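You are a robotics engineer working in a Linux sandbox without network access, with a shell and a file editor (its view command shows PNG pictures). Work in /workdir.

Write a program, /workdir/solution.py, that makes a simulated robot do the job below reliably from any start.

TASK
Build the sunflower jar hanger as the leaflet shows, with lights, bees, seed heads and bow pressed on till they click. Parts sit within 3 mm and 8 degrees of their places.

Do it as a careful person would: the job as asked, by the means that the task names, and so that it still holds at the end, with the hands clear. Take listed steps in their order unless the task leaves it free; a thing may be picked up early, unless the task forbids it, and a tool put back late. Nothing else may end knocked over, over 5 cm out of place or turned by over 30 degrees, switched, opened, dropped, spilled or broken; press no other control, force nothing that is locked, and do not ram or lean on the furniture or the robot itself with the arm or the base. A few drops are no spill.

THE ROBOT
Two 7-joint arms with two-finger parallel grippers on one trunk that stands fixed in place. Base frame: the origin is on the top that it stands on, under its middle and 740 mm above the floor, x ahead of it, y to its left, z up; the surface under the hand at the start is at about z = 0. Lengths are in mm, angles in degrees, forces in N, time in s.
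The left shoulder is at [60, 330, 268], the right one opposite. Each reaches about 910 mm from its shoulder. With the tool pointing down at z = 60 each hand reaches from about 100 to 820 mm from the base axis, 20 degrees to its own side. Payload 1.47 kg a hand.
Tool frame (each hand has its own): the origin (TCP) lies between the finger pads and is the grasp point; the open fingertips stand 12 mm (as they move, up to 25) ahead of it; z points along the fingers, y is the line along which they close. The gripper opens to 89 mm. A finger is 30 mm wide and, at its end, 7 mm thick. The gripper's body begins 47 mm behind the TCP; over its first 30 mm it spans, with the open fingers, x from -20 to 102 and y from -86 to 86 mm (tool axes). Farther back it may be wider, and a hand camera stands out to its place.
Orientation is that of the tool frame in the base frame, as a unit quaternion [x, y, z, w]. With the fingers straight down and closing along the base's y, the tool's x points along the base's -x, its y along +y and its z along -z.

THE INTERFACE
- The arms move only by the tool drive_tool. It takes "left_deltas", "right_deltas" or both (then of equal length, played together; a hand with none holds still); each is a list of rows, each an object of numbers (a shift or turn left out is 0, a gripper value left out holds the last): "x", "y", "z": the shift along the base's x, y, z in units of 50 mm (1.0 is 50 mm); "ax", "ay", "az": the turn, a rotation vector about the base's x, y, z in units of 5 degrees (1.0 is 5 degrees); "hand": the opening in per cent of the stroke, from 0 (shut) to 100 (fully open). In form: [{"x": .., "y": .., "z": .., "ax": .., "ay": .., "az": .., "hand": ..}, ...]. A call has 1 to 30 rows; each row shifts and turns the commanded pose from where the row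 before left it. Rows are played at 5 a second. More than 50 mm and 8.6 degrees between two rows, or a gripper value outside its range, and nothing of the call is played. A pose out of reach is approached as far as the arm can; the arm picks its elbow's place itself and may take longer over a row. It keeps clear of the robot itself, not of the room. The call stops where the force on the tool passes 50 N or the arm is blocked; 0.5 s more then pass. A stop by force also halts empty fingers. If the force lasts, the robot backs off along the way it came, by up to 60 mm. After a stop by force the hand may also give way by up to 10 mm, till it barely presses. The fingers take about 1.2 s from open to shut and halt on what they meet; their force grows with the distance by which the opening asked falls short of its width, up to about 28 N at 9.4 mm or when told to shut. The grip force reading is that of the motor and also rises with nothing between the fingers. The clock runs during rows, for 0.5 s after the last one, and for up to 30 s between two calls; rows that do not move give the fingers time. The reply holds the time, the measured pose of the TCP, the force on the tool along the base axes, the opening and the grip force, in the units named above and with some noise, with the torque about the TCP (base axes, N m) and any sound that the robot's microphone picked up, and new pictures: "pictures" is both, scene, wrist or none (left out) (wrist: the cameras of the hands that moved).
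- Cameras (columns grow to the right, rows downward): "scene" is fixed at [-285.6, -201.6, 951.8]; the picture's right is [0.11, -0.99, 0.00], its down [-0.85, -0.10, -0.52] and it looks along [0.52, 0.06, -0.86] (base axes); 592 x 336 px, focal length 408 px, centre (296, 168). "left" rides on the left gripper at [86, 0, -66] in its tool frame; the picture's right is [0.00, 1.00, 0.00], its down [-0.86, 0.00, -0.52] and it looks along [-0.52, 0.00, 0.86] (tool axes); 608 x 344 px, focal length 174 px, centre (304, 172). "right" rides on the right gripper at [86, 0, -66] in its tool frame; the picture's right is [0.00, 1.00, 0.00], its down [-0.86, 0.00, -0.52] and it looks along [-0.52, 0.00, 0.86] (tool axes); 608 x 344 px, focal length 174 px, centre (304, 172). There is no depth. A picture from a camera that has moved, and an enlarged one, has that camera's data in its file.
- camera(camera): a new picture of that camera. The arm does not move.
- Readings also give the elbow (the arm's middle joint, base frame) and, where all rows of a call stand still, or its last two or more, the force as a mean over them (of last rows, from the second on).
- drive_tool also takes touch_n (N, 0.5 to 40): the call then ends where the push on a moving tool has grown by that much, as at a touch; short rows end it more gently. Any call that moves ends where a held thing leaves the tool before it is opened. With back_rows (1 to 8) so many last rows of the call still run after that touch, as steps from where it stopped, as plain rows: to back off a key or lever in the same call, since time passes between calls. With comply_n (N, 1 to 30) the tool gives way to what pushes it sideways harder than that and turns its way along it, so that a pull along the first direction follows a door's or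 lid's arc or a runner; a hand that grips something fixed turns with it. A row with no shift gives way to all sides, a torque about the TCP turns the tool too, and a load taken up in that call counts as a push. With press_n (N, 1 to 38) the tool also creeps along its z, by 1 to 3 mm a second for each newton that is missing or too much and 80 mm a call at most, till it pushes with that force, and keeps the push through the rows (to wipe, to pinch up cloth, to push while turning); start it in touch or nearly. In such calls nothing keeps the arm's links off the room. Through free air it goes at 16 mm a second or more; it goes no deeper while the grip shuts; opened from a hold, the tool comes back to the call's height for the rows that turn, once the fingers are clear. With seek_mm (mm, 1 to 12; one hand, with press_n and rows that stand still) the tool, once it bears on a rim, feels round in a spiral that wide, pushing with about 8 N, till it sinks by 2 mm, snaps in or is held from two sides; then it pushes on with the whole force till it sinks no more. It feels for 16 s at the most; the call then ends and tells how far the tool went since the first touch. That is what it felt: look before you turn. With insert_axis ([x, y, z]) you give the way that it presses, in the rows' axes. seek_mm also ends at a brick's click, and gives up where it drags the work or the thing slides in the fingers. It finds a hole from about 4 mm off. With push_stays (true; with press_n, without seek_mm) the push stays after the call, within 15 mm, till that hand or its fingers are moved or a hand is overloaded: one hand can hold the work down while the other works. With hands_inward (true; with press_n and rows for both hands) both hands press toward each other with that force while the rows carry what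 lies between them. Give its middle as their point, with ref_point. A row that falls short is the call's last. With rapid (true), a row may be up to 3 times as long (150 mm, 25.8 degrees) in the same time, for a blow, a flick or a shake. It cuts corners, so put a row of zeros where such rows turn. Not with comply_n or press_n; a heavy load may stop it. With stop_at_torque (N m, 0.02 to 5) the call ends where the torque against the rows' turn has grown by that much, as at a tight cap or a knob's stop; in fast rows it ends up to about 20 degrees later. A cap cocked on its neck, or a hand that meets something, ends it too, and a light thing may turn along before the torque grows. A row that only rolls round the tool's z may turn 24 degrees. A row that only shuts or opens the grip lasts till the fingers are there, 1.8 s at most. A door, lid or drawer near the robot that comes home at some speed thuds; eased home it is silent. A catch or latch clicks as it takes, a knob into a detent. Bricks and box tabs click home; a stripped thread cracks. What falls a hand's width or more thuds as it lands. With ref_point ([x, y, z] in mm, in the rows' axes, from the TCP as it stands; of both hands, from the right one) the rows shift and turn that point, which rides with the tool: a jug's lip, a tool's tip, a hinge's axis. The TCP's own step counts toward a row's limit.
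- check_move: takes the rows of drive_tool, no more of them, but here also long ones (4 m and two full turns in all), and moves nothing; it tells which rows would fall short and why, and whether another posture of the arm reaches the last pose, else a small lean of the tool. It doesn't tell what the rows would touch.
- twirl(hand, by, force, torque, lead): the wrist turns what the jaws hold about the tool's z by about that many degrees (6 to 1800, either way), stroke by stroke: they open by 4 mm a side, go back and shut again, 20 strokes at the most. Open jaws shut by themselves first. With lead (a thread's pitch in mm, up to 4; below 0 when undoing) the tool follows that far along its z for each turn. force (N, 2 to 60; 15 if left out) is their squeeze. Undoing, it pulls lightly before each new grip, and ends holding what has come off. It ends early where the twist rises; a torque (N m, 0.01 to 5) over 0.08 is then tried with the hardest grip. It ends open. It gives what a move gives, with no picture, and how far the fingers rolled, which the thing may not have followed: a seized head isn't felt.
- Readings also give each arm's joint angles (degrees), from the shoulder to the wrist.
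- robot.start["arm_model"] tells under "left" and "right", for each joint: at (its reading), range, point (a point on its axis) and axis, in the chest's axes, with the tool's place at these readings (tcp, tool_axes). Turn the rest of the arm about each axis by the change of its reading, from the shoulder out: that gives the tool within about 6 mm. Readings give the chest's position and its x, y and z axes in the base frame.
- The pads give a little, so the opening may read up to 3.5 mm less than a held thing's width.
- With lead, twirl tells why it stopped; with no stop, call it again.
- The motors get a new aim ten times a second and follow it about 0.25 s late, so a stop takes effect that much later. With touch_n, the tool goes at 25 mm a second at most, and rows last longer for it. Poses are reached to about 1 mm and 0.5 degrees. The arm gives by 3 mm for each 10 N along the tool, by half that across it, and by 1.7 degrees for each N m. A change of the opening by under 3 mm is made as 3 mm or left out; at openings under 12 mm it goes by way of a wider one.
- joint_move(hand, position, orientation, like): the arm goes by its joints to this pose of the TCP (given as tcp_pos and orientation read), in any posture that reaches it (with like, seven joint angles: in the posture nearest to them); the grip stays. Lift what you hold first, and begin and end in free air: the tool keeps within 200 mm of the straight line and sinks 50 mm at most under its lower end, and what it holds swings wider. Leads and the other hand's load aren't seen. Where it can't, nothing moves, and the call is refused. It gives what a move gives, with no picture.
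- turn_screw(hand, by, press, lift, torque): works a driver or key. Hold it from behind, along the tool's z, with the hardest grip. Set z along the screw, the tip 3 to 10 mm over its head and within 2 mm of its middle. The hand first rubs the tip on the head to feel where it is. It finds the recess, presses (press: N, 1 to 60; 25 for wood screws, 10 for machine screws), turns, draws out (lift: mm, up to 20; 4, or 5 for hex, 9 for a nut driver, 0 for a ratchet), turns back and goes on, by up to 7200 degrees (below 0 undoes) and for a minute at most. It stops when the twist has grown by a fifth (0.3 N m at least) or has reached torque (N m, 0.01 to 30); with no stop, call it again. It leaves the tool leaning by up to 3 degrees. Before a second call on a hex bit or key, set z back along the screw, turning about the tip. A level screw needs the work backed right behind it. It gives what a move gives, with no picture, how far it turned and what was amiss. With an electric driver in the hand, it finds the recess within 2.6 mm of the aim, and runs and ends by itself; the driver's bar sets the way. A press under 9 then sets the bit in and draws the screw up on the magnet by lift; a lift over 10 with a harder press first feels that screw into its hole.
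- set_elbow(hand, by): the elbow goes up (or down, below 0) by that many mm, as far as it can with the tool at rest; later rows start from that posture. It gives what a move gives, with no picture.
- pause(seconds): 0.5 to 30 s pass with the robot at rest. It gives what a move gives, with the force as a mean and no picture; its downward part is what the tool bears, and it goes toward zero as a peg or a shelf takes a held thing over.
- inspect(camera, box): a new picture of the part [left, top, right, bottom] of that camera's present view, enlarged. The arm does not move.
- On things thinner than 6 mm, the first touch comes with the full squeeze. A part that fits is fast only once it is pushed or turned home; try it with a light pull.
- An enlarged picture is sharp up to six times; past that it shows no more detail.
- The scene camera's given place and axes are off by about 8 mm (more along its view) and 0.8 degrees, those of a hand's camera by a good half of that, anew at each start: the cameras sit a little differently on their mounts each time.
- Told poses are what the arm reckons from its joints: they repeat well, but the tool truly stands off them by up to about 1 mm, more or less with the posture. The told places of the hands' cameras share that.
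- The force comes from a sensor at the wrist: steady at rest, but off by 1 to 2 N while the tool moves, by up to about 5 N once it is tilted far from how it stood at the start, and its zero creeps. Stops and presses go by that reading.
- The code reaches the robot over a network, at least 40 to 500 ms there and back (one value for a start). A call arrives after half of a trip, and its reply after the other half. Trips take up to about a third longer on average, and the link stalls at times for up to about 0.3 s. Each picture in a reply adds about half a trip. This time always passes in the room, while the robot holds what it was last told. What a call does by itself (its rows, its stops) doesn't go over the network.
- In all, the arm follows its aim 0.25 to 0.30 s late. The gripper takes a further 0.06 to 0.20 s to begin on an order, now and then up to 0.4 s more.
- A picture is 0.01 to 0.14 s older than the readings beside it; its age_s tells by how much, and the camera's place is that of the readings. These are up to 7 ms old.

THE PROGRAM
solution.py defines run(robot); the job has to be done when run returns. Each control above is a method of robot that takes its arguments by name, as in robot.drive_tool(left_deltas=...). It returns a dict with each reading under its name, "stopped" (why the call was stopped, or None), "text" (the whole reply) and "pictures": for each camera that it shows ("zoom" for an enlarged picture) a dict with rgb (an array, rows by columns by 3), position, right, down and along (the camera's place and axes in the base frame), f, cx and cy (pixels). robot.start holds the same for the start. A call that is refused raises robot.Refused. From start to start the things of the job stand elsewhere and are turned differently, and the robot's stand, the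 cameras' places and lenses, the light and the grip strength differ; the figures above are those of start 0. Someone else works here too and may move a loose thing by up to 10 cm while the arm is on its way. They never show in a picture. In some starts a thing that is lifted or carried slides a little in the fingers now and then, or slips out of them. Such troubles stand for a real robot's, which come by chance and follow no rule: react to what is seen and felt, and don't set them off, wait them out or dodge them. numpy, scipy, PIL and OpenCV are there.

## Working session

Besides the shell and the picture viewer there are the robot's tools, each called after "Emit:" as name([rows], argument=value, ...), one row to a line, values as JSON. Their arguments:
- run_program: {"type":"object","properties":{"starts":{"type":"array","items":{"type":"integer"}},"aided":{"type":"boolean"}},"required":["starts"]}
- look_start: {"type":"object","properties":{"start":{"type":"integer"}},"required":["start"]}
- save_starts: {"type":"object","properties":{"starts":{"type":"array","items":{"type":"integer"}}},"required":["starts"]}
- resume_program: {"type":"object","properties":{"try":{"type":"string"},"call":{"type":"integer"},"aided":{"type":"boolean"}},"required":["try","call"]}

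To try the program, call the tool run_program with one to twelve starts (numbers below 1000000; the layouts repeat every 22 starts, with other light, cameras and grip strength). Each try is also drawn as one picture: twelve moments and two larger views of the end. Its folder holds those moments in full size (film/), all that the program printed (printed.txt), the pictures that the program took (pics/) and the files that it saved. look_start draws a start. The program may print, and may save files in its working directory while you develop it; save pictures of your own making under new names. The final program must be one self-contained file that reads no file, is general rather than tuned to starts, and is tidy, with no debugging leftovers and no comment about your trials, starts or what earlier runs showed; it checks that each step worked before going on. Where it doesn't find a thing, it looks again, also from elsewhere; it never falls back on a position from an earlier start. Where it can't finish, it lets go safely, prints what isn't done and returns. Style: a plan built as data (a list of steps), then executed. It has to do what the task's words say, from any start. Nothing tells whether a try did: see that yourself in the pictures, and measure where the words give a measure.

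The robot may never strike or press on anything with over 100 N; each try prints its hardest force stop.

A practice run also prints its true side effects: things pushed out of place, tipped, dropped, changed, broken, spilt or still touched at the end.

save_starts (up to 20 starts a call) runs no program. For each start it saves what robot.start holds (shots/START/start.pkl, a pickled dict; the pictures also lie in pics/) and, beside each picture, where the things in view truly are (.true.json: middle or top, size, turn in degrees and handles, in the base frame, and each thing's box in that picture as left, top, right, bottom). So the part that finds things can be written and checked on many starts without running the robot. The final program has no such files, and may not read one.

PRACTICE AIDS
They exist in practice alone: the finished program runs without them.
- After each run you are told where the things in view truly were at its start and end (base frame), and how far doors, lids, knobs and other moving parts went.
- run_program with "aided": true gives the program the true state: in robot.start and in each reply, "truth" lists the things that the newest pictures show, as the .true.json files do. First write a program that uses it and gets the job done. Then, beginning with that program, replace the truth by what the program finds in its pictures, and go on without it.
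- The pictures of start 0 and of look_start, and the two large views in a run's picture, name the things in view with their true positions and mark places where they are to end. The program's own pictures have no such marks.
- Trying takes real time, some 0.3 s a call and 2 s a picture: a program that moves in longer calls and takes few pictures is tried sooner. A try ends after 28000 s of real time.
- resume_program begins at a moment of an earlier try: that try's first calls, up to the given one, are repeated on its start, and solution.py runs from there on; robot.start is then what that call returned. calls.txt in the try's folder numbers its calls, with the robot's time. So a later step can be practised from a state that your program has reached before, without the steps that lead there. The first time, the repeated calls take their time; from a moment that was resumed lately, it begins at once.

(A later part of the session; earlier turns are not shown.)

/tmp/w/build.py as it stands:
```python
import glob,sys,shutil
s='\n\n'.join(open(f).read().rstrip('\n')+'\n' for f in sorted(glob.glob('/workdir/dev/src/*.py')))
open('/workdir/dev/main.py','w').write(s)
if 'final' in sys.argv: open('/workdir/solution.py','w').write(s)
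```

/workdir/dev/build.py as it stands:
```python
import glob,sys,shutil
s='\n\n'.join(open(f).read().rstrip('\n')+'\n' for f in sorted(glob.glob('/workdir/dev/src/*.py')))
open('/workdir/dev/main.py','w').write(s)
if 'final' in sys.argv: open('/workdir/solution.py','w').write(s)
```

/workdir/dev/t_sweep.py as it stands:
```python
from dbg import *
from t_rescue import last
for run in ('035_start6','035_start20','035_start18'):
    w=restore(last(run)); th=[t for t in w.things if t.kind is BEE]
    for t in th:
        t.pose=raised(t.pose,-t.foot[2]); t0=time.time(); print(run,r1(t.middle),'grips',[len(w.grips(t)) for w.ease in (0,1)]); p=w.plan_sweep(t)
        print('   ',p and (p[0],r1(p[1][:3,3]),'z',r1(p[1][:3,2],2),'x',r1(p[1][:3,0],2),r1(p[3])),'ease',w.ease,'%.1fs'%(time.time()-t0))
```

```bash
cd /workdir; cat dev/src/30_space.py dev/src/75_scout.py
```

```text
# ---------------------------------------------------------------- free space and paths

LEAFLET_SIZE, LEAFLET_LEAN = (428.0, 306.0), 30.0
# The work place as seen from the middle of the leaflet's foot (x into the leaflet, y to its left).
TABLE = ((-590.0, 205.0), (-650.0, 650.0))
WALLS = np.array([[-1.0, 0.0, 205.0], [0.0, 1.0, 765.0]])
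HOVER = 60.0
RANDOM = np.random.default_rng(0)


def gap_between(a, radii_a, b, radii_b):
    """Least gap between two sets of balls, for each row of a."""
    squared = (a ** 2).sum(-1)[..., None] + (b ** 2).sum(-1)[..., None, :] - 2 * a @ np.swapaxes(b, -1, -2)
    return (np.sqrt(np.maximum(squared, 0)) - radii_a[:, None] - radii_b).min((-1, -2))


class Space:
    """The room left for one arm, with a given opening and load, among the given things."""

    def __init__(self, hand, leaflet, other_balls, things, opening, load=None, refused=(), ease=0.0):
        self.hand, self.to_room, self.refused = hand, inverse(leaflet), refused
        self.ease = ease  # share of the margins that may be used up
        self.pads, self.rest = hand_balls(opening)
        self.load = np.zeros((0, 4)) if load is None else load
        self.other = other_balls + [0, 0, 0, 18]
        self.robot = np.vstack([FIXED_BALLS, self.other])
        self.tree = cKDTree(things if len(things) else [[0, 0, -1e4]])

    def from_room(self, centres, radii):
        x, y, z = np.moveaxis(apply(self.to_room, centres), -1, 0)
        sin, cos = np.sin(np.radians(LEAFLET_LEAN)), np.cos(np.radians(LEAFLET_LEAN))
        front, along = z * sin - x * cos, x * sin + z * cos
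        beyond = np.maximum(along - LEAFLET_SIZE[1], 0)
        profile = np.where(beyond > 0, np.hypot(front, beyond), front)
        profile = np.where(front < 0, np.maximum(z - LEAFLET_SIZE[1] * cos, 0), profile)
        gap = np.hypot(profile, np.maximum(np.abs(y) - LEAFLET_SIZE[0] / 2, 0))
        for a, b, c in WALLS:
            gap = np.minimum(gap, a * x + b * y + c)
        return (gap - radii).min(-1)

    def from_things(self, centres, radii):
        gap = np.full(centres.shape[:-1], 100.0)
        low = centres[..., 2] - radii < 80
        gap[low] = self.tree.query(centres[low], distance_upper_bound=90)[0]
        return np.minimum((gap - radii).min(-1), 25)

    def hand_gap(self, tools):
        """Spare room round the hand at these tool poses; below 0 it is too tight."""
        small = np.vstack([self.pads, self.load])
        pads, rest = apply(tools, small[:, :3]), apply(tools, self.rest[:, :3])
        radii = self.rest[:, 3]
        return np.min([
            np.where((pads[..., 2] - small[:, 3])[:, :len(self.pads)].min(-1) > 0.5, 100, -1),
            self.from_room(pads, small[:, 3]) - 6 + 2 * self.ease,
            self.from_things(pads, small[:, 3]) - 1.5 + self.ease,
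            gap_between(pads, small[:, 3], self.robot[:, :3], self.robot[:, 3]) - 4 + 6 * self.ease,
            self.from_room(rest, radii) - 8 + 4 * self.ease,
            self.from_things(rest, radii) - 4 + 2.5 * self.ease,
            (rest[..., 2] - radii).min(-1) - 6 + 3 * self.ease,
            gap_between(rest, radii, self.robot[:, :3], self.robot[:, 3]) - 6 + 11 * self.ease], 0)

    def arm_gap(self, q):
        """Spare room round the arm's links in these postures."""
        frames, places, tools = chain(self.hand, q)
        links, radii = link_balls(frames, places), ARM_BALLS[:, 4]
        hand = np.vstack([self.rest, self.load, self.pads[::5]])
        front = np.concatenate([links[:, WRIST_BALLS], apply(tools, hand[:, :3])], 1)
        front_radii = np.concatenate([radii[WRIST_BALLS], hand[:, 3]])
        return np.min([
            self.from_room(links, radii) - 20, (links[..., 2] - radii).min(-1) - 25,
            self.from_things(links[:, WRIST_BALLS], radii[WRIST_BALLS]) - 4 - 7 * self.ease,
            gap_between(links[:, SHOULDER_BALLS], radii[SHOULDER_BALLS], self.other[:, :3], self.other[:, 3]),
            gap_between(links[:, 5:], radii[5:], self.robot[:, :3], self.robot[:, 3]) - 10,
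            gap_between(front, front_radii, links[:, SHOULDER_BALLS], radii[SHOULDER_BALLS]) - 6,
            gap_between(apply(tools, self.rest[-5:, :3]), self.rest[-5:, 3], links[:, 6:14], radii[6:14]) - 4], 0) + 10 * self.ease

    def gap(self, q):
        """Spare room in these postures, for an arm on its way over the table."""
        tools = chain(self.hand, q)[2]
        return np.min([self.arm_gap(q), self.hand_gap(tools), self.height(tools) - 25], 0)

    def height(self, tools):
        """How high the hand and its load stand over the table."""
        balls = np.vstack([self.pads, self.rest, self.load])
        return (apply(tools, balls[:, :3])[..., 2] - balls[:, 3]).min(-1)

    def reach(self, tools, near=None, rise=HOVER, slant=0.0):
        """For each tool pose: the cost of getting there from above, and the posture to begin in."""
        _, first, copies = np.unique(np.round(tools, 1).reshape(-1, 16) + 0.0, return_index=True, return_inverse=True, axis=0)
        tools, copies = np.reshape(tools, (-1, 4, 4))[first], copies.reshape(np.shape(tools)[:-2])
        costs, best = np.full(len(tools), np.inf), np.zeros((len(tools), 7))
        room = np.full(len(tools), np.inf)
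        for height in np.linspace(0, rise, 6 if rise else 1):
            open_ = room > 0
            room[open_] = np.minimum(room[open_], self.hand_gap(raised(tools[open_], height, slant)))
        open_ = np.flatnonzero(room > 0)
        q, index = postures(self.hand, tools[open_], 7 - 3 * self.ease)
        if not len(q):
            return costs[copies], best[copies]
        index = open_[index]
        cost = awkwardness(q) + np.maximum(5 - room[index], 0) / 4
        if near is not None:
            cost += np.abs(q - near).max(1) / 250 + np.abs(q - near).mean(1) / 100
        for refused in self.refused:
            distance, angle = apart(chain(self.hand, refused)[2], tools[index])
            cost += 3 * np.exp(-(np.abs(q - refused).max(1) / 30) ** 2) + 3 * np.exp(-(distance / 90) ** 2 - (angle / 12) ** 2)
        order = np.lexsort((cost, index))
        q, index, cost = q[order], index[order], cost[order]
        rank = np.arange(len(q)) - np.searchsorted(index, index)
        for low, high in ((0, 2), (2, 10), (10, 50)):
            k = np.flatnonzero((rank >= low) & (rank < high) & np.isinf(costs[index]))
            gap = self.arm_gap(q[k]) if len(k) else np.zeros(0)
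            k, gap = k[gap > 0], gap[gap > 0]
            if not len(k):
                continue
            goal = raised(tools[index[k]], rise, slant)
            above = follow(self.hand, q[k], goal, 2)
            gap = np.minimum(gap, self.arm_gap(above))
            good = (gap > 0) & (slack(above) > 5 - 2 * self.ease) & (apart(chain(self.hand, above)[2], goal)[0] < 1)
            for i, total, start in zip(index[k][good], (cost[k] + np.maximum(15 - gap, 0) / 15)[good], above[good]):
                if total < costs[i]:
                    costs[i], best[i] = total, start
        return costs[copies], best[copies]

    def route(self, start, goal):
        """Postures that lead from start to goal by straight moves of the joints, or None."""
        ends = np.array([start, goal])
        need = np.minimum(self.gap(ends), 10) - 1.5
        if need[1] < -16:
            return None

        def toward(a, b):
            """Where a straight move from a to b has to end; b itself if the way is free."""
            q = np.linspace(a, b, int(np.abs(b - a).max() / 2.5) + 3)
            close = np.abs(q[:, None] - ends).max(-1) < 12
            free = self.gap(q) > np.where(close, need, max(need.min(), 4)).min(-1)
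            return b if free.all() else q[max(np.argmin(free) - 2, 0)]

        if toward(start, goal) is goal:
            return [start, goal]
        tools = chain(self.hand, ends)[2]
        lifted = [follow(self.hand, ends, raised(tools, by)) for by in (40, 100, 200)]
        folded = [ends * [1, 0, 0, 0, 0, 0, 1] + [0, q2, 0, q4, 0, 180 - q2 - q4, 0]
                  for q2, q4 in ((-30, 120), (-10, 80), (0, 45))]
        mixed = [np.where(np.arange(7) == 6, pair[::-1], pair) for pair in lifted[1:] + folded]
        usual = np.vstack(lifted + folded + mixed)
        usual = usual[slack(usual) > 3]
        way = shortest_way(np.vstack([ends, usual[self.gap(usual) > 2]]), toward)
        for spread in (35, 50, 25):
            if way is None:
                aims = start + RANDOM.random((900, 1)) * (goal - start) + RANDOM.normal(0, spread, (900, 7))
                aims = np.vstack([usual, np.clip(aims, LIMITS[:, 0] + 4, LIMITS[:, 1] - 4)])
                way = shortest_way(np.vstack([ends, *explore(start, goal, aims, toward)]), toward)
        return way


def joint_distance(a, b):
    return np.abs(a - b) @ [1, 1.5, 1, 1, 0.5, 0.5, 0.3]


def explore(start, goal, aims, toward):
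    """Grow ways from both ends toward the aims till two of them meet; returns the postures along these."""
    def grow(ways, aim):
        way = ways[np.argmin(joint_distance(np.array([way[-1] for way in ways]), aim))]
        ways.append(way + [toward(way[-1], aim)])
        return ways[-1][-1]

    trees = [[[start]], [[goal]]]
    for aim in aims:
        trees.reverse()
        reached = grow(trees[0], aim)
        if grow(trees[1], reached) is reached:
            return trees[0][-1][1:] + trees[1][-1][1:-1]
    return []


def shortest_way(nodes, toward):
    """The shortest free way from the first of these postures to the second, by way of the others; or None."""
    length, nodes = joint_distance(nodes[:, None], nodes) + 25, list(nodes)
    queue, done = [(0.0, 0.0, [0])], set()
    while queue:
        _, so_far, way = heapq.heappop(queue)
        here = way[-1]
        if here in done or (len(way) > 1 and toward(nodes[way[-2]], nodes[here]) is not nodes[here]):
            continue
        if here == 1:
            return [nodes[k] for k in way]
        done.add(here)
        for k in set(range(len(nodes))) - done:
            heapq.heappush(queue, (so_far + length[here, k] + length[k, 1] * (k != 1), so_far + length[here, k], way + [k]))
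    return None


def short_legs(hand, a, b):
    """Cut a straight move of the joints into legs on which the tool runs nearly straight."""
    p = chain(hand, np.linspace(a, b, 15))[2][:, :3, 3]
    bulge = norm(p - np.linspace(p[0], p[-1], 15)).max()
    if bulge < 110 and p[:, 2].min() > min(p[0, 2], p[-1, 2]) - 25 and np.abs(b - a).max() < 170:
        return [b]
    return short_legs(hand, a, (a + b) / 2) + short_legs(hand, (a + b) / 2, b)
class Scout(Mover):
    """Knows where things are, and looks for them."""

    def __init__(self, robot):
        super().__init__(robot)
        self.board, self.things, self.clutter = None, [], np.zeros((0, 3))
        self.done, self.views = [], []
        self.fallen = {}  # the kinds that may lie any way up, and where such a part was last
        self.cells = self.doubt = self.seen = None

    @property
    def fitted(self):
        return [Thing(step.kind, self.board.pose @ step.seat) for step in self.done]

    def obstacles(self, without):
        """Points on all but these things; the board and whatever bears them count as a little lower than they are."""
        clouds = [self.clutter + [0, 0, 6]]
        for thing in [self.board, *self.fitted, *self.things] if self.board else []:
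            if thing not in without:
                bears = thing is self.board or any(thing.bears(other) for other in without)
                clouds.append(thing.cloud - 3 * bears * UP)
        return np.vstack(clouds)

    def get_bearings(self):
        """Find the leaflet and the board, turning the hands if need be, and calibrate both cameras."""
        pictures = [self.picture(data, name) for name, data in self.robot.start["pictures"].items()]
        for turn in (40, -80, None):
            self.leaflet = find_leaflet(pictures)
            poses, share = max((rough_boards(p) for p in pictures), key=lambda found: found[1])
            if self.leaflet is not None and share > 0.15:
                break
            if turn is None:
                raise Trouble("the leaflet and the board can't be found")
            for hand in HANDS:
                self.shift(hand, [0, 0, 30, 0, 0, turn], touch_n=10)
                pictures.append(self.look(hand))
        self.board = Thing(BOARD, poses[0])
        views = [view for hand in sorted(HANDS, key=lambda hand: -norm(SHOULDER[hand] - self.board.middle))
                 for view in self.calibrate(hand)]
        self.leaflet = find_leaflet(views, self.leaflet)
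        self.lay_out_cells()

    def calibrate(self, hand):
        """Find how the camera sits on its mount, from views of the board from several sides; returns these."""
        wholes, views, yaws = [], [], list(range(0, 360, 20))
        for along, slopes in ((0, (25, 10, 40)), (100, (10, 25)), (-100, (35, 20)), (0, (5, 20))) * 2:
            aim = apply(self.board.pose, [along, 0, BOARD_TOP])
            try:
                if len(views) == 4 or not (self.view(hand, aim, 240, slopes, yaws or AROUND)
                                           or self.view(hand, aim, 280, (10, 30, 45))):
                    continue
            except Trouble:
                continue
            wholes.append(self.look(hand))
            if not views:
                self.find_board(wholes[0])
            views.append(self.enlarge(wholes[-1], self.board.points, 8, 4, 2))
            yaws = [yaw for yaw in yaws if abs(wrap(yaw - yaw_of(self.tool(hand)) - 180)) > 55]
        start = self.board.pose

        def place(x, picture):
            return picture.camera @ inverse(twist(x[:6])) @ inverse(picture.camera) @ start @ flat(*x[6:])

        x, found = fit(views, BOARD.shape, place, [5, 5, 5, 0.6, 0.6, 0.6, 20, 20, 0.02, 5], (12, 6, 3, 1.5, 0.7, 0.7))
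        if found < 0.6 * BOARD.clear:
            raise Trouble(f"the {hand} camera can't be calibrated on the board")
        self.mount_error[hand], self.board.pose = twist(x[:6]), start @ flat(*x[6:])
        self.calibrated.add(hand)
        return [replace(whole, camera=whole.camera @ self.mount_error[hand]) for whole in wholes]

    def find_board(self, whole):
        """Look for the board all over the picture."""
        guesses = [refine([whole], Thing(BOARD, T), [10, 10, 5, 1, 1, 4], (12, 6, 3, 1.5))
                   for T in [*rough_boards(whole)[0], self.board.pose]]
        self.board.pose = levelled(max(guesses, key=lambda guess: guess[1])[0].pose)

    def sight_board(self, whole, near, covered=()):
        """Measure the board anew, most closely round a point."""
        whole = replace(whole, hidden=whole.hidden.copy())
        for thing in [*self.fitted, *self.things, *covered]:
            whole.hide(thing.points)
        pictures, before = [whole, self.enlarge(whole, near[None], 70, 3)], self.board.pose
        for reaches in ((3, 1.5, 0.7), (6, 3, 1.5, 0.7)):
            board, quality = refine(pictures, Thing(BOARD, levelled(self.board.pose)), [3, 3, 1, 0.1, 0.1, 1], reaches)
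            if quality > FAIR:
                self.board.pose = board.pose
                return
            self.find_board(whole)
        self.board.pose = before
        raise Trouble("the board can't be made out")

    def on_table(self, points):
        """Whether the points lie over the table, and not behind the leaflet."""
        x, y, _ = np.moveaxis(apply(inverse(self.leaflet), points), -1, 0)
        behind = (x > -3) & (np.abs(y) < LEAFLET_SIZE[0] / 2 + 5)
        return (x > TABLE[0][0] + 10) & (x < TABLE[0][1] - 10) & (np.abs(y) < TABLE[1][1] - 10) & ~behind

    def lay_out_cells(self):
        """Points all over the table, and how likely each is to hold something unknown that the hands can reach."""
        (x0, x1), (y0, y1) = TABLE
        self.cells = apply(self.leaflet, level(np.mgrid[x0:x1 + 30:30, y0:y1 + 30:30].reshape(2, -1).T, 0))
        reach = np.min([norm(self.cells[:, :2] - SHOULDER[hand][:2]) for hand in HANDS], 0)
        taken = (norm(self.cells[:, None] - FIXED_BALLS[:, :3]) < FIXED_BALLS[:, 3] + 10).any(1)
        self.doubt = (self.on_table(self.cells) & ~taken) * np.clip((900 - reach) / 150, 0, 1)
        self.seen = np.zeros(len(self.cells), bool)

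    def take_stock(self, whole, middle, radius, tiles=1, slant=2.0, covered=()):
        """Bring what is known up to date, within that radius of the middle."""
        def of_interest(points):
            rays = points - whole.camera[:3, 3]
            return (self.on_table(points) & (norm(rays[..., :2]) < -slant * rays[..., 2])
                    & (norm(points[..., :2] - middle[:2]) < radius))

        whole = replace(whole, hidden=whole.hidden.copy())
        half, length = LEAFLET_SIZE[0] / 2 + 4, LEAFLET_SIZE[1] + 4
        whole.hide(apply(self.leaflet, on_leaflet(np.array([-half, half, half, -half]), np.array([0, 0, length, length]))))
        for thing in covered:
            whole.hide(apply(thing.pose, box(thing.kind.shape.points.min(0), thing.kind.shape.points.max(0), 2)))
        area = level(np.mgrid[-radius:radius:25j, -radius:radius:25j].reshape(2, -1).T + middle[:2], 6)
        area = area[of_interest(area) & whole.shows(whole.project(area))]
        if not len(area):
            return
        picture = self.enlarge(whole, area, radius / 12, 4, tiles)
        top = Map(picture, area[:, :2].min(0) - radius / 12, area[:, :2].max(0) + radius / 12, 1.0, of_interest, self.fallen)
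        kept = [thing for thing in self.things if top.sees(thing.cloud).mean() < 0.7]
        found, unknown = top.things([self.board, *self.fitted, *kept], [thing for thing in self.things if thing not in kept])
        whole.hide_balls(FIXED_BALLS + [0, 0, 0, 12])
        unknown = unknown[whole.shows(whole.project(unknown))]
        self.fallen.update({thing.kind: thing.middle for thing in self.things if thing.kind in self.fallen and thing not in kept
                            and all(norm(thing.middle - other.middle) > 30 for other in found)})
        self.things = kept + [thing for thing in found if all(
            other.kind is not thing.kind or norm(other.middle - thing.middle) > 10 for other in self.fitted)]
        self.clutter = np.vstack([self.clutter[~top.sees(self.clutter)], unknown])
        for thing in self.things:
            self.clutter = self.clutter[cKDTree(thing.cloud[:, :2]).query(self.clutter[:, :2])[0] > 8]
        seen = top.sees(self.cells + [0, 0, 6])
        whole_cell = np.all([top.sees(self.cells + [x, y, 6]) for x in (-20, 20) for y in (-20, 20)], 0)
        self.seen |= seen
        self.doubt *= np.where(whole_cell, 0.04, np.where(seen, 0.4, 1.0))
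        if len(unknown):
            self.suspect(unknown[::10], 25, 0.5)

    def suspect(self, points, spread, doubt):
        """Note that something unknown may lie round these points."""
        distance = cKDTree(np.reshape(points, (-1, 3))[:, :2]).query(self.cells[:, :2])[0]
        self.doubt = np.maximum(self.doubt, doubt * np.exp(-(distance / spread) ** 2) * (self.doubt > 0))

    def lose(self, kind, place, spread):
        """Note that a part of that kind lies somewhere round that place, any way up."""
        self.fallen[kind] = place * [1, 1, 0]
        self.suspect(place, spread, 3)

    def survey(self, target=None):
        """Look at the target, or where something unknown is likeliest, from another side than before."""
        if target is None:
            want = self.doubt / (1 + (norm(self.cells - self.board.middle) / 500) ** 2)
            target = self.cells[np.argmax(np.exp(-(norm(self.cells[:, None] - self.cells) / 170) ** 2) @ want * want ** 0.3)]
        self.doubt *= 1 - 0.6 * np.exp(-(norm(self.cells - target) / 60) ** 2)
        before = [yaw for place, yaw in self.views if norm(place - target) < 130][-3:]
        yaws = [yaw for yaw in AROUND if all(abs(wrap(yaw - other)) > 40 for other in before)]
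        for height, some in ((370, yaws), (260, yaws), (370, AROUND)):
            for hand in sorted(HANDS, key=lambda hand: abs(norm(SHOULDER[hand] - target) - 450) + 150 * (hand in self.parked)):
                if self.view(hand, target, height, (0, 15, 30, 45), some):
                    self.views.append((target, yaw_of(self.tool(hand)) + 180))
                    whole = self.look(hand)
                    if norm(target - self.board.middle) < 200:
                        with suppress(Trouble):
                            self.sight_board(whole, self.board.middle)
                    return self.take_stock(whole, target, 1.2 * height, 4, 1.25)
```

```bash
cd /workdir; cat dev/src/60_body.py dev/src/70_mover.py; cat dev/x_drop.py dev/x_resume.py dev/wrapper.py
```

```text
# ---------------------------------------------------------------- driving the robot

class Body:
    """The robot's controls, in poses and mm."""

    def __init__(self, robot):
        self.robot, self.reading = robot, robot.start
        self.mount_error = {hand: np.eye(4) for hand in HANDS}
        self.calibrated, self.clicked = set(), False

    def call(self, control, **arguments):
        try:
            reply = getattr(self.robot, control)(**arguments)
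        except self.robot.Refused as refusal:
            raise Refusal(f"{control} was refused: {refusal}") from None
        if "left_tcp_pos" in reply:
            self.reading = reply
        self.clicked |= any(sound in str(reply.get("heard")) for sound in ("snap", "click"))
        if "left the tool" in (reply.get("stopped") or ""):
            raise Dropped("the part slipped out of the fingers")
        return reply

    def tool(self, hand):
        return pose(self.reading[hand + "_tcp_pos"], Rotation.from_quat(self.reading[hand + "_orientation"]).as_matrix())

    def joints(self, hand):
        return np.array(self.reading[hand + "_joint angles"], float)

    def opening(self, hand):
        return float(self.reading[hand + "_grip_width"])

    def force(self, hand):
        return np.array(self.reading[hand + "_wrist_force"], float)

    def balls(self, hand, q=None):
        """Balls that fill that arm and its hand, as it stands or in the posture q."""
        frames, places, tools = chain(hand, self.joints(hand) if q is None else q)
        pads, rest = hand_balls(self.opening(hand))
        small = np.vstack([rest, pads[::5]])
        return np.vstack([np.c_[link_balls(frames, places)[0], ARM_BALLS[:, 4]],
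                          np.c_[apply(tools[0], small[:, :3]), small[:, 3]]])

    def shift(self, hand, change, step=25.0, opening=None, rest=0, **options):
        """Move by a shift and a rotation vector in rows of that step; returns why it stopped, or None."""
        change = np.r_[change, np.zeros(6 - len(change))]
        count = int(np.clip(np.ceil(max(norm(change[:3]) / step, norm(change[3:]) / 6)), 1, 30 - rest))
        row = dict(zip(("x", "y", "z", "ax", "ay", "az"), (change / count / np.repeat([50, 5], 3)).tolist()))
        if opening is not None:
            row["hand"] = float(np.clip(100 * opening / STROKE, 0, 100))
        return self.call("drive_tool", **{hand + "_deltas": [row] * count + [{}] * rest}, **options)["stopped"]

    def move(self, hand, goal, **options):
        return self.shift(hand, difference(self.tool(hand), goal), **options)

    def grip(self, hand, opening):
        self.shift(hand, [], opening=opening)
        return self.opening(hand)

    def swing(self, hand, q, splits=3):
        """Go by the joints to that posture, in shorter legs or at last by rows; returns why it stopped, or None."""
        T = chain(hand, q)[2][0]
        with suppress(Refusal):
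            return self.call("joint_move", hand=hand, position=T[:3, 3].tolist(), like=q.tolist(),
                             orientation=Rotation.from_matrix(T[:3, :3]).as_quat().tolist())["stopped"]
        if splits:
            return self.swing(hand, (self.joints(hand) + q) / 2, splits - 1) or self.swing(hand, q, splits - 1)
        return self.move(hand, T, step=15) or ("it fell short" if np.abs(self.joints(hand) - q).max() > 10 else None)

    def picture(self, data, hand, subject=None):
        """Wrap a whole picture, with the camera's calibration applied and the robot marked, unless behind the subject."""
        axes = np.column_stack([data["right"], data["down"], data["along"]])
        camera = pose(data["position"], Rotation.from_matrix(axes).as_matrix())
        p = Picture(data["rgb"], camera, data["f"], np.array([data["cx"], data["cy"]]) - 0.5)
        if hand in HANDS:
            p.hand, p.tool, p.opening = hand, self.tool(hand), self.opening(hand)
            p.camera = camera @ self.mount_error[hand]
            p.hide_fingers(1.0 if hand in self.calibrated else 7.0)
        balls = np.vstack([self.balls(arm)[:12 if arm == hand else None] * [1, 1, 1, 0.85] for arm in HANDS]
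                          + [FIXED_BALLS * [1, 1, 1, 0.8]])
        if subject is not None:
            balls = balls[norm(balls[:, :3] - camera[:3, 3]) < norm(subject - camera[:3, 3]) + 0.5 * balls[:, 3]]
        p.hide_balls(balls)
        colours = p.rgb[::2, ::2][p.hidden[::2, ::2] == 0]
        grey = colours[greyish(colours / np.array([153.0, 146.0, 152.0]), 0.13)]
        p.white = np.median(grey, 0) if len(grey) > 500 else np.array([153.0, 146.0, 152.0])
        return p

    def look(self, hand, subject=None):
        """A new picture, taken once the arm has come to rest."""
        self.call("pause", seconds=0.5)
        return self.picture(self.call("camera", camera=hand)["pictures"][hand], hand, subject)

    def enlarge(self, whole, points=None, margin=0.0, zoom=6.0, tiles=1):
        """The part of the present view round the points, pieced together from enlarged pictures."""
        size = np.array(whole.hidden.shape[::-1])
        low, high = np.zeros(2), size
        if points is not None:
            pixels, spread = whole.project(points), margin * whole.scale(points)[:, None]
            ahead = pixels[:, 0] > -1e4
            if not ahead.any():
                return whole
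            low = np.clip((pixels - spread)[ahead].min(0), 0, size - 8)
            high = np.clip((pixels + spread)[ahead].max(0), low + 8, size)
        zoom = min(zoom, tiles / ((high - low) / size).max())
        if zoom < 1.3:
            return whole
        tile = np.ceil(size / zoom - 1e-6).astype(int)
        count = np.minimum(np.ceil((high - low) / tile - 1e-6), tiles).astype(int)
        span = np.minimum(count * tile, size)
        corner = np.clip(np.round((low + high - span) / 2), 0, size - span).astype(int)
        k = (size / tile).min()
        part = np.s_[corner[1]:corner[1] + span[1], corner[0]:corner[0] + span[0]]
        rgb, hidden = (cv2.resize(a[part], None, fx=k, fy=k) for a in (whole.rgb, whole.hidden))
        result = replace(whole, rgb=rgb.copy(), hidden=hidden, f=whole.f * k, centre=(whole.centre - corner + 0.5) * k - 0.5)
        for index in np.ndindex(*count):
            start = corner + np.minimum(index * tile, span - tile)
            if whole.hidden[start[1]:start[1] + tile[1], start[0]:start[0] + tile[0]].mean() > 0.95:
                continue
            data = self.call("inspect", camera=whole.hand, box=np.r_[start, start + tile].tolist())["pictures"]["zoom"]
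            factor = result.f / data["f"]
            warp = np.c_[factor * np.eye(2), result.centre - factor * (np.array([data["cx"], data["cy"]]) - 0.5)]
            piece = cv2.warpAffine(data["rgb"], warp, rgb.shape[1::-1], flags=cv2.INTER_CUBIC, borderMode=cv2.BORDER_REPLICATE)
            inside = cv2.warpAffine(np.ones_like(data["rgb"][..., 0]), warp, rgb.shape[1::-1], flags=cv2.INTER_NEAREST)
            gain = np.array(cv2.mean(rgb, inside)[:3]) / np.maximum(cv2.mean(piece, inside)[:3], 1)
            cv2.copyTo(cv2.transform(piece, np.diag(gain)), inside, result.rgb)
        return result
class Mover(Body):
    """Takes the hands from place to place without touching anything."""

    def __init__(self, robot):
        super().__init__(robot)
        self.leaflet, self.parked, self.ease = None, set(), 0.0
        self.refused = {hand: [] for hand in HANDS}

    def obstacles(self, without):
        return np.zeros((0, 3))

    def load(self, hand):
        return None

    def space(self, hand):
        """The room for that arm as things are now."""
        return Space(hand, self.leaflet, self.balls(OTHER[hand]), self.obstacles(()), self.opening(hand),
                     self.load(hand), self.refused[hand])

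    def space_for(self, hand, opening, without=()):
        """The room for that arm with that opening, once the other one has made way."""
        shoulder = np.array([[*SHOULDER[OTHER[hand]], 70]])
        return Space(hand, self.leaflet, shoulder, self.obstacles(without), opening, None, self.refused[hand], self.ease)

    def go(self, hand, q):
        """Move the arm to that posture by a free way."""
        way = self.space(hand).route(self.joints(hand), q)
        try:
            if way is None:
                raise Trouble(f"there is no free way for the {hand} arm")
            self.parked.discard(hand)
            for a, b in zip(way, way[1:]):
                for leg in short_legs(hand, a, b):
                    stopped = self.swing(hand, leg)
                    if stopped:
                        raise Trouble(f"the {hand} arm was stopped on its way: {stopped}")
        except Dropped:
            raise
        except Trouble:
            self.refused[hand].append(q)
            raise

    def travel(self, hand, q, opening=None):
        """Get the other arm out of the way, set the fingers and go to that posture."""
        self.park(OTHER[hand], np.vstack([self.balls(hand, q) - [0, 0, down, 0] for down in (0, HOVER)]))
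        if opening is not None and abs(self.opening(hand) - opening) > 2:
            self.grip(hand, opening)
        self.go(hand, q)

    def rise(self, hand):
        """Lift a hand that stands low straight up, clear of the work."""
        height = self.space(hand).height(self.tool(hand))
        if height < HOVER - 5:
            self.shift(hand, [0, 0, HOVER + 5 - height], step=15)

    def park(self, hand, needed=FIXED_BALLS[-1:]):
        """Fold the arm up over its own base, facing away from the other one and clear of the balls that it needs."""
        def hindrance(q):
            balls = self.balls(hand, q)
            return max(50 - gap_between(balls[:, :3], balls[:, 3], needed[:, :3], needed[:, 3]), 0)

        if hand in self.parked and hindrance(None) < 10:
            return
        if min(norm(ball[:3] - SHOULDER[hand]) - ball[3] for ball in self.balls(OTHER[hand])) < 150:
            self.park(OTHER[hand])
        side, roll = (1 if hand == "left" else -1), self.joints(hand)[6] * SENSE[hand][6]
        options = np.array([[side * out, lean, 0, 75, 0, 105 - lean, np.clip(roll + turn, -150, 150)]
                            for out in range(0, 151, 15) for lean in (-25, -5, 15) for turn in (0, 60, -60, 120, -120)])
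        cost = np.abs(side * options[:, 0] - 75) / 15 + np.abs(options[:, 6] - roll) / 60 + options[:, 1] / 20
        options = options * SENSE[hand]
        cost += sum(4 * (np.abs(options - q).max(1) < 10) for q in self.refused[hand]) + np.array(list(map(hindrance, options)))
        self.go(hand, options[np.argmin(cost + np.maximum(15 - self.space(hand).gap(options), 0))])
        self.parked.add(hand)

    def view(self, hand, point, distance, slopes=(0, 15, 30), yaws=AROUND):
        """Aim the hand's camera at the point, as steeply as can be; returns whether that was possible."""
        options = [(yaw, slope) for slope in slopes for yaw in yaws]
        tools = []
        for yaw, slope in options:
            R = downward(yaw, slope - 31.1)
            tools.append(pose(point - R @ (CAMERA_MOUNT[:3, 3] + distance * CAMERA_MOUNT[:3, 2]), R))
        costs, q = self.space_for(hand, STROKE).reach(tools, self.joints(hand), rise=0)
        costs += np.abs(np.array(options)[:, 1]) / 30
        if np.isinf(costs.min()):
            return False
        self.travel(hand, q[np.argmin(costs)])
        if self.opening(hand) < STROKE - 5:
            self.grip(hand, STROKE)
        return True
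"experiment: the whole job with drops put in"
import sys; sys.path.insert(0,'/workdir/dev')
import dbg, main
from dbg import *
P_LIFT,P_SEAT,P_FLIP=0.07,0.28,0.25
def run(robot):
    rng=np.random.default_rng(int(abs(robot.start['left_tcp_pos'][0]*10))+SEED); W=main.Worker; count={}
    def drop(w,where,tilt):
        h=w.held; n=count[h.thing.kind.name,len(w.done)]=count.get((h.thing.kind.name,len(w.done)),0)+1
        if n>1: return
        if tilt:
            T=w.tool(h.hand); axis=T[:3,1]*np.sign(rng.normal()) if rng.random()<.3 else T[:3,0]*np.sign(rng.normal())
            w.shift(h.hand,[0,0,35]); w.shift(h.hand,[0,0,0,*(axis*tilt)],touch_n=8)
        v=rng.normal(0,9,2)
        w.call('drive_tool',**{h.hand+'_deltas':[dict(x=v[0]/50,y=v[1]/50,hand=min((h.hold.width+16)/.889,100))]*2+[{}]*2})
        main.print(f'INJECT: {h.thing.kind.name} {where} tilt {tilt:.0f} at {r1(w.tool(h.hand)[:3,3],0)}')
        raise Dropped('injected')
    oldpick,oldcarry,oldout=W.pick,W.carry,W.carry_out
    def pick(w,t):
        oldpick(w,t)
        small=t.thing.kind in (BEE,LEAF,*HEADS.values())
        if rng.random()<P_LIFT*(3 if small else 1): drop(w,'lift',rng.uniform(35,55)*small*(rng.random()<P_FLIP))
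    def carry(w,poses):
        k=oldcarry(w,poses)
        if w.held.spot is None and rng.random()<P_SEAT*(1 if len(w.done)<13 else 1.5):
            w.shift(w.held.hand,[0,0,-rng.uniform(0,20)]); drop(w,'seat',0)
        return k
    W.pick,W.carry=pick,carry
    dbg.instrument(robot)
SEED=1
"experiment: go on from a saved worker state of an earlier try"
import sys; sys.path.insert(0,'/workdir/dev')
import dbg, main
from dbg import *
def run(robot):
    f,steps=open('/workdir/dev/resume.txt').read().split()
    W=main.Worker; W.make_room=lambda *a:None
    done=len(undump(f)['done']); del main.PLAN[done+int(steps):]
    dbg.instrument(robot,f)
import sys; sys.path.insert(0,'/workdir/dev')
import dbg
def run(robot): dbg.instrument(robot)
```

```bash
cd /workdir; cat dev/src/20_arm.py | sed -n 1,121p; cat dev/dbg.py
```

```text
# ---------------------------------------------------------------- the robot's build

HANDS = ("left", "right")
OTHER = {"left": "right", "right": "left"}
SHOULDER = {"left": np.array([60.0, 330.0, 268.0]), "right": np.array([60.0, -330.0, 268.0])}
SENSE = {"left": np.array([-1, 1, -1, 1, -1, 1, -1]), "right": np.ones(7)}
AXES = (2, 1, 2, 1, 2, 1, 2)
LINKS = np.array([[0, 0, 0], [0, 0, 0], [52.5, 0, 293], [-77.5, 0, 342.5], [0, 0, 0], [-76, 0, 247], [0, 0, 0]])
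LIMITS = np.array([[-175, 175], [-116, 118], [-175, 175], [30, 181], [-175, 175], [-95, 178], [-175, 175]])
TOOL_AXES = about(2, 180.0)
CAMERA_MOUNT = pose((86, 0, -66), about(1, -31.1) @ about(2, 90.0))

# Balls that fill the links: joint that carries it, centre from that joint, radius.
ARM_BALLS = np.array([
    [0, 0, 55, 0, 62], [0, 0, -55, 0, 62], [1, 0, 50, 90, 58], [1, 0, -50, 90, 58], [1, 0, 0, 170, 56],
    [2, 25, 0, 235, 60], [3, 0, 50, 0, 66], [3, 0, -50, 0, 66], [3, -60, 45, 60, 66], [3, -60, -45, 60, 66],
    [3, -77, 0, 130, 52], [3, -77, 0, 195, 50], [4, 0, 40, -80, 48], [4, 0, -40, -80, 48],
    [4, 0, 45, 0, 50], [4, 0, -45, 0, 50], [5, -76, 0, -10, 52], [5, -76, 0, 50, 48]])
SHOULDER_BALLS, WRIST_BALLS = slice(0, 5), slice(12, 18)
FIXED_BALLS = np.array(
    [[60 + x, y, z, r] for y in (-330, 330) for x, z, r in
     [(-2, 3, 75), (20, 58, 73), (8, 100, 68), (8, 140, 66), (0, 190, 66), (-80, 30, 40)]]
    + [[0, 0, z, 58] for z in (10, 50)] + [[x, 0, 103, 34] for x in (-85, -45, 0, 42)]
    + [[-9 - 152 * k, 0, 113 + 600 * k, 34] for k in np.linspace(0, 1, 15)] + [[-130, 0, 860, 110]])


def hand_balls(opening):
    """Balls that fill the hand (tool frame): those of the finger pads, and the others."""
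    tip, y = fingertip(opening), opening / 2
    pads = [[x, s * (y + 3.5), tip - z, 3.8] for s in (-1, 1) for x in (-11.5, -4, 4, 11.5) for z in (3.8, 11)]
    pads += [[x, s * (y + 5.5), tip - z, 6.5] for s in (-1, 1) for x in (-9, 0, 9) for z in (20, 32)]
    rest = [[0, s * dy, z, r] for s in (-1, 1) for dy, z, r in [
        (y + 12, tip - 46, 15), (y + 23, tip - 62, 17), (y + 38, tip - 73, 15), (30, -72, 28), (y / 2 + 30, -85, 22), (16, -105, 36)]]
    rest += [[-42, side, z, 17] for side in (-7, 7) for z in (-91, -107)] + [[0, 44, -163, 11]]
    rest += [[0, 0, -135, 46], [0, 0, -165, 42], [90, 0, -82, 25], [66, 0, -100, 10], [48, 0, -113, 10]]
    return np.array(pads), np.array(rest, float)


def chain(hand, q):
    """Axes and places of the seven joints, and the tool's pose, for rows of joint angles."""
    q = np.atleast_2d(q) * SENSE[hand]
    R, p = np.eye(3), np.tile(SHOULDER[hand], (len(q), 1))
    frames, places = [], []
    for i in range(7):
        R = R @ about(AXES[i], q[:, i])
        frames.append(R)
        places.append(p)
        p = p + R @ LINKS[i]
    T = np.tile(np.eye(4), (len(q), 1, 1))
    T[:, :3, :3], T[:, :3, 3] = R @ TOOL_AXES, p
    return np.stack(frames, 1), np.stack(places, 1), T


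def link_balls(frames, places):
    joint = ARM_BALLS[:, 0]
    return places[:, joint] + np.einsum("nkij,kj->nki", frames[:, joint], ARM_BALLS[:, 1:4])


def follow(hand, q, goal, steps=4):
    """The joint angles to which a straight move leads: the arm takes the least joint motion."""
    q = np.array(q, float, ndmin=2)
    for left in [*range(steps, 0, -1), 1, 1]:
        frames, places, T = chain(hand, q)
        axes = frames[:, range(7), :, AXES].swapaxes(0, 1) * SENSE[hand][:, None]
        J = np.concatenate([np.cross(axes, T[:, None, :3, 3] - places) / 1000, axes], -1)
        error = difference(T, goal) * np.repeat([1e-3, np.pi / 180], 3) / left
        q += np.degrees(J @ np.linalg.solve(J.swapaxes(1, 2) @ J + 1e-5 * np.eye(6), error[..., None]))[..., 0]
    return q


def give(hand, q):
    """How far the tool gives way for each newton on it, as a matrix."""
    frames, places, (T,) = chain(hand, q)
    J = np.cross(frames[0, range(7), :, AXES], T[:3, 3] - places[0]) / 1000
    return J.T @ J + 0.12 * np.eye(3) + 0.16 * np.outer(T[:3, 2], T[:3, 2])


def slack(q):
    """Degrees left to the nearest joint limit."""
    return np.minimum(q - LIMITS[:, 0], LIMITS[:, 1] - q).min(-1)


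def postures(hand, tools, least_slack):
    """Joint angles that reach the tool poses, and for each row the index of its pose."""
    upper, fore = LINKS[2], LINKS[3]
    rolls = np.arange(-168.0, 169.0, 6.0)
    index, q7 = np.repeat(np.arange(len(tools)), len(rolls)), np.tile(rolls, len(tools))
    R6 = tools[index, :3, :3] @ TOOL_AXES @ about(2, -q7)
    wrist = tools[index, :3, 3] - R6 @ LINKS[5] - SHOULDER[hand]
    bend = (norm(wrist) ** 2 - upper @ upper - fore @ fore) / (2 * norm(upper) * norm(fore))
    q4 = np.degrees(np.arccos(np.clip(bend, -1, 1)) + np.arctan2(upper[0], upper[2]) - np.arctan2(fore[0], fore[2]))
    line = unit(upper + about(1, q4) @ fore)
    across = np.cross([0, 1.0, 0], line)
    forearm = about(1, q4) @ UP
    w = unit(wrist)
    slope = np.sum(R6[:, :, 1] * w, -1)
    e1 = unit(R6[:, :, 1] - slope[:, None] * w)
    cos = -np.sum(forearm * line, -1) * slope / (np.sum(forearm * across, -1) * np.sqrt(1.000001 - slope ** 2))
    k = np.flatnonzero((np.abs(bend) < 1) & (np.abs(cos) < 1))
    rows = []
    for side in (1, -1):
        n = cos[k, None] * e1[k] + side * np.sqrt(1 - cos[k, None] ** 2) * np.cross(w[k], e1[k])
        R3 = (np.stack([n, np.cross(w[k], n), w[k]], -1)
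              @ np.stack([across[k], np.cross(line[k], across[k]), line[k]], 1))
        rest = (R3 @ about(1, q4[k])).swapaxes(1, 2) @ R6[k]
        for s in (1, -1):
            q = np.degrees(np.column_stack([
                np.arctan2(s * R3[:, 1, 2], s * R3[:, 0, 2]), s * np.arccos(np.clip(R3[:, 2, 2], -1, 1)),
                np.arctan2(s * R3[:, 2, 1], -s * R3[:, 2, 0]), np.radians(q4[k]),
                np.arctan2(-rest[:, 0, 1], rest[:, 1, 1]), np.arctan2(-rest[:, 2, 0], rest[:, 2, 2]),
                np.radians(q7[k])]))
            rows.append(q * SENSE[hand])
    q, index = np.concatenate(rows), np.tile(index[k], 4)
    keep = (slack(q) > least_slack) & (np.abs(q[:, 2]) < 110) & (np.abs(q[:, 4]) < 150)
    return q[keep], index[keep]


def awkwardness(q):
    """Low for a posture with the elbow up, away from the limits and from full stretch."""
    return ((q[:, 2] / 70) ** 2 + (q[:, 4] / 110) ** 2 + np.maximum(25 - slack(q), 0) / 15
            + np.maximum(np.abs(q[:, 1]) - 60, 0) / 40)
"dev wrapper: trace.txt, ov/*.jpg overlays, pics pickles, worker states"
from kit import *
from surv import tname
import main, traceback, io
OBJ={}
for k in [BOARD,*LOOSE_KINDS]:
    OBJ['k'+k.name]=k
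    for i,h in enumerate(k.holds): OBJ[f'h{i}{k.name}']=h
for s in PLAN: OBJ['s'+s.name]=s
IDS={id(v):k for k,v in OBJ.items()}
class P(pickle.Pickler):
    def persistent_id(s,o): return IDS.get(id(o))
class U(pickle.Unpickler):
    def persistent_load(s,k): return OBJ[k]
def dump(o,f): P(open(f,'wb')).dump(o)
def undump(f): return U(open(f,'rb')).load()
def r1(a,n=1): return np.round(np.asarray(a,float),n).tolist()
def instrument(robot,resume=None):
    R=Logged(robot); out=open('trace.txt','w'); os.makedirs('ov',exist_ok=True); os.makedirs('st',exist_ok=True); S=dict(w=None,fits=[],t0=time.time())
    def tr(*a): print(f"[{R.n} {S['w'].reading.get('t',0):.0f}s]",*a,file=out,flush=True)
    def wrapm(cls,name,before=None,after=None):
        old=getattr(cls,name)
        def f(self,*a,**k):
            S['w']=self; c0=time.process_time(); ctx=before(self,*a,**k) if before else None
            try: r=old(self,*a,**k)
            except Trouble as e:
                if after and name in('sight_held','sight_board'): save(name+'_FAIL')
                raise
            if after: after(self,r,ctx,time.process_time()-c0,*a,**k)
            return r
        setattr(cls,name,f)
    oldref=main.refine
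    def refine(pictures,thing,*a,**k):
        r=oldref(pictures,thing,*a,**k); S['fits'].append((pictures,thing,r)); return r
    main.refine=refine
    def save(name,best=None):
        if not S['fits']: return 0
        pics,guess,(th,q)=best or max(S['fits'],key=lambda f:f[2][1]); p=pics[-1]
        im=overlay(p,[th],1,14); 
        if max(im.shape)<400: im=overlay(p,[th],400/max(im.shape),14)
        cv2.putText(im,'%d %s q%.2f'%(R.n,th.kind.name,q),(2,14),0,0.5,(0,0,255),1); cv2.imwrite(f'ov/{R.n:04d}_{name}.jpg',im)
        dump(dict(pics=[pack(p) for p in pics],guess=guess,thing=th,q=q,truth=list(R.truth.values()),board=S['w'].board.pose,held=S['w'].held),f'st/{R.n:04d}_{name}.pkl')
        return q
    def clear(s,*a,**k): S['fits']=[]; R.truth={}
    def truthof(th):
        c=[t for t in R.truth.values() if tname(t)==th.kind.name and 'centre' in t]
        if not c: return ''
        t=min(c,key=lambda t:norm(np.array(t['centre'])-th.middle)); return '' if norm(np.array(t['centre'])-th.middle)>40 else f"T{t['centre']} y{t['yaw']} tilt{t['tilt']} z{t['foot_top_z']}"
    def desc(th): return f'{th.kind.name}@{r1(th.middle)} y{yaw_of(th.pose):.1f} l{lean_of(th.pose):.1f}'
    W=main.Worker
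    wrapm(W,'get_bearings',after=lambda s,r,c,dt:tr('bearings leaflet',r1(s.leaflet[:2,3]),r1(yaw_of(s.leaflet)),desc(s.board),truthof(s.board),'cpu%.0f'%dt))
    def b_held(s,whole): clear(s); return s.held.tool.copy()
    wrapm(W,'sight_held',b_held,lambda s,r,c,dt,whole:tr('  held q%.2f'%save('held'),'n',len(S['fits']),'moved',r1(difference(inverse(c),inverse(s.held.tool))),'w',s.opening(s.held.hand),desc(r),truthof(r)))
    def b_board(s,*a,**k): clear(s); return s.board.pose.copy()
    wrapm(W,'sight_board',b_board,lambda s,r,c,dt,whole,near,*a:tr('  board q%.2f'%save('board'),'n',len(S['fits']),'moved',r1(apply(s.board.pose@inverse(c),near)-near),r1(difference(c,s.board.pose)[3:],2)))
    def b_stock(s,*a,**k): clear(s); S['map']=None; return list(s.things)
    oldthings=main.Map.things
    def things(self,others,*a):
        r=oldthings(self,others,*a); S['map']=(self,others,*r); return r
    main.Map.things=things
    def a_stock(s,r,old,dt,whole,middle,radius,*a,**k):
        if not S['map']: return tr('  stock nothing')
        m,others,th,unk=S['map']
        tr('  stock',r1(middle[:2],0),radius,'cpu%.0f'%dt,'found',[f'{t.kind.name}{r1(t.middle[:2],0)}'+('' if t.lies_level else 'ASLANT') for t in th] if len(th)>2 else [desc(t)+' '+truthof(t) for t in th],'unk',len(unk),'known',len(s.things))
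        im=np.clip(m.colours[...,::-1]*150,0,255).astype(np.uint8); im[m.seen==0]//=3; k=2 if radius<200 else 1; im=cv2.resize(im,None,fx=k,fy=k)
        for t in th:
            for a in edges(m.top,t.kind.shape,t.pose,2.5)[1]: cv2.circle(im,tuple(np.int32(((a+.5)*k-.5)*16)),8,(255,0,255),-1,cv2.LINE_AA,4)
            cv2.putText(im,t.kind.name,tuple(np.int32(m.top.project(t.middle)*k+[10,-20])),0,0.4,(255,0,0),1)
        for a in m.top.project(unk): cv2.circle(im,tuple(np.int32(a*k)),1,(0,0,255),-1)
        cv2.putText(im,'%d'%R.n,(2,14),0,0.5,(0,0,255),1); cv2.imwrite(f'ov/{R.n:04d}_stock.jpg',im)
        dump(dict(pics=[pack(m.picture)],middle=middle,radius=radius,others=others,found=th,truth=list(R.truth.values())),f'st/{R.n:04d}_stock.pkl')
    wrapm(W,'take_stock',b_stock,a_stock)
    def a_plan(s,t,c,dt,step): tr(' plan',step.name,'cpu%.0f'%dt,*([desc(t.thing),t.hand,'c%.1f'%t.cost,'tilt%.0f'%lean_of(t.thing.pose@t.tool),'open',t.opening,'ease',s.ease,'slant'*(t.slant>0),'' if t.spot is None else f'-> {r1(t.spot[:2,3],0)}'] if t else ['None']))
    wrapm(W,'plan',after=a_plan)
    wrapm(W,'plan_sweep',after=lambda s,p,c,dt,t:tr('  SWEEP',desc(t),p and (p[0],r1(p[1][:3,3]),'z',r1(p[1][:3,2],2),r1(p[3])),'ease',s.ease,'cpu%.0f'%dt))
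    wrapm(W,'plan_press',after=lambda s,r,c,dt,*a:tr('  pressplan',r[0],'tilt%.0f'%lean_of(r[1]),'ease',s.ease))
    wrapm(W,'pick',after=lambda s,r,c,dt,t:tr('  picked w',s.opening(t.hand)))
    wrapm(W,'lower',after=lambda s,r,c,dt,hand,goal,force,*a:tr('  lower F',force,'left %.1f'%r,'off',r1(s.tool(hand)[:2,3]-goal[:2,3]),'F',r1(s.force(hand))))
    wrapm(W,'feel_in',after=lambda s,r,c,dt,step,hand,goal,w:tr('  in',r,'at',r1(s.tool(hand)[:3,3]-goal[:3,3])))
    wrapm(W,'slide_board',after=lambda s,r,c,dt,t,sh:tr('  SLID',r1(sh),desc(s.board),truthof(s.board)))
    wrapm(W,'press',after=lambda s,r,c,dt,*a:tr('  PRESS',a[0].name,r,'clicks',int(s.clicked),'maxF %.0f'%R.maxf),before=lambda s,*a:setattr(R,'maxf',0))
    def a_sits(s,ok,c,dt,step,guess,whole,within):
        q=save('sits' if s.held else 'check',S['fits'][-1]); seat=s.board.pose@step.seat; th=S['fits'][-1][2][0]
        rel=min((difference(np.eye(4),inverse(T)@th.pose) for T in step.kind.alike(seat)),key=lambda d:norm(d[3:]))
        tr('  sits' if s.held else '  CHECK',step.name,ok,'q%.2f'%q,'rel',r1(rel),desc(th),truthof(th))
    wrapm(W,'sits',clear,a_sits)
    def b_step(s,step):
        if step in s.done: return
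        tr('STEP',step.name,'real %.0f'%(time.time()-S['t0'])); dump({k:v for k,v in s.__dict__.items() if k!='robot' and k!='reading'}|dict(reading={k:v for k,v in s.reading.items() if k not in('pictures','truth')}),f'st/{R.n:04d}_state.pkl')
    wrapm(W,'carry_out',b_step)
    def b_rec(s,t):
        tr('TROUBLE',type(t).__name__,t,*([] if isinstance(t,Trouble) else traceback.format_exception(t))); dump({k:v for k,v in s.__dict__.items() if k!='robot' and k!='reading'}|dict(reading={k:v for k,v in s.reading.items() if k not in('pictures','truth')}),f'st/{R.n:04d}_trouble.pkl')
    wrapm(W,'recover',b_rec)
    if resume:
        def gb(self): S['w']=self; st=undump(resume); st.pop('reading'); self.__dict__.update(st); self.fallen=self.fallen if isinstance(self.fallen,dict) else {k:self.board.middle for k in self.fallen}
        W.get_bearings=gb
    main.print=lambda *a:(tr('PRINT',*a),'Not done' in a[0] and print(a[0][:60]))
    try: main.run(R)
    except Exception: traceback.print_exc(file=sys.stdout); traceback.print_exc(file=out)
    if S['w']: tr('END real %.0f'%(time.time()-S['t0']))
def restore(f):
    st=undump(f); w=main.Worker.__new__(main.Worker); w.__dict__.update(dict(ease=0.0,inserted_by=None,clicked=False,fallen=set())|st); return w
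```

```bash
cd /workdir; python3 dev/build.py; cp dev/x_resume.py solution.py; echo "/workdir/runs/035_start20/st/0514_state.pkl 1" > dev/resume.txt; cd dev; python3 t_sweep.py
```

```text
035_start6 [622.4, 34.9, 7.4] grips [0, 0]
    None ease 1.3 4.8s
035_start20 [58.9, -20.9, 13.5] grips [0, 0]
    ('left', [53.8, -63.5, 22.7], 'z', [-0.61, 0.35, -0.71], 'x', [-0.5, -0.87, -0.0], [45.0, 77.9, 0.0]) ease 1.3 6.0s
035_start18 [147.5, 363.0, 9.5] grips [0, 0]
    ('left', [175.5, 338.8, 33.3], 'z', [-0.61, -0.35, -0.71], 'x', [-0.5, 0.87, -0.0], [-45.0, 77.9, 0.0]) ease 1.3 3.7s
```

Emit:
resume_program(try="035_start20", call=514, aided=true)

```text
start 20: the program ran to its end; ended at 946 s after 256 calls; force stops 0; side effects: none; picture: runs/037_start20/film.png
truly, at the start (base frame, mm): jar shaped board middle [295.0, -167.0, 27.0], turned 174.0 degrees; wooden leaf middle [473.0, -484.0, 5.0], turned -149.0 degrees; wooden leaf middle [150.0, -478.0, 5.0], turned -169.0 degrees; wooden leaf middle [331.0, -376.0, 5.0], turned -128.0 degrees; large orange petal ring middle [311.0, -718.0, 6.0], turned 151.0 degrees; large yellow petal ring middle [209.0, -376.0, 6.0], turned -8.0 degrees; small orange petal ring middle [455.0, -709.0, 6.0], turned 70.0 degrees; small yellow petal ring middle [403.0, -592.0, 6.0], turned -37.0 degrees; raffia band middle [280.0, 20.0, 6.0], turned 98.0 degrees; welcome plate middle [523.0, 230.0, 5.0], turned -22.0 degrees; peg light middle [446.0, 300.0, 6.0], turned 24.0 degrees; peg light middle [474.0, 61.0, 6.0], turned 161.0 degrees; peg light middle [487.0, 4.0, 6.0], turned -9.0 degrees; peg light middle [587.0, 304.0, 6.0], turned 76.0 degrees; peg light middle [420.0, 4.0, 6.0], turned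 139.0 degrees; resin bee middle [133.0, 74.0, 7.0], turned 54.0 degrees
truly, at the end (base frame, mm): jar shaped board middle [296.0, -167.0, 27.0], turned 174.0 degrees; wooden leaf middle [259.0, -104.0, 17.0], turned -171.0 degrees; wooden leaf middle [161.0, -174.0, 17.0], turned -124.0 degrees; wooden leaf middle [212.0, -222.0, 17.0], turned -166.0 degrees; large orange petal ring middle [311.0, -718.0, 6.0], turned 151.0 degrees; large yellow petal ring middle [209.0, -376.0, 6.0], turned -8.0 degrees; small orange petal ring middle [455.0, -709.0, 6.0], turned 70.0 degrees; small yellow petal ring middle [403.0, -592.0, 6.0], turned -37.0 degrees; raffia band middle [425.0, -181.0, 18.0], turned 174.0 degrees; welcome plate middle [374.0, -123.0, 17.0], turned -97.0 degrees; peg light middle [446.0, 300.0, 6.0], turned 24.0 degrees; peg light middle [474.0, 61.0, 6.0], turned 161.0 degrees; peg light middle [487.0, 4.0, 6.0], turned -9.0 degrees; peg light middle [587.0, 304.0, 6.0], turned 76.0 degrees; peg light middle [420.0, 4.0, 6.0], turned 139.0 degrees; resin bee middle [162.0, -75.0, 20.0], turned -6.0 degrees
```

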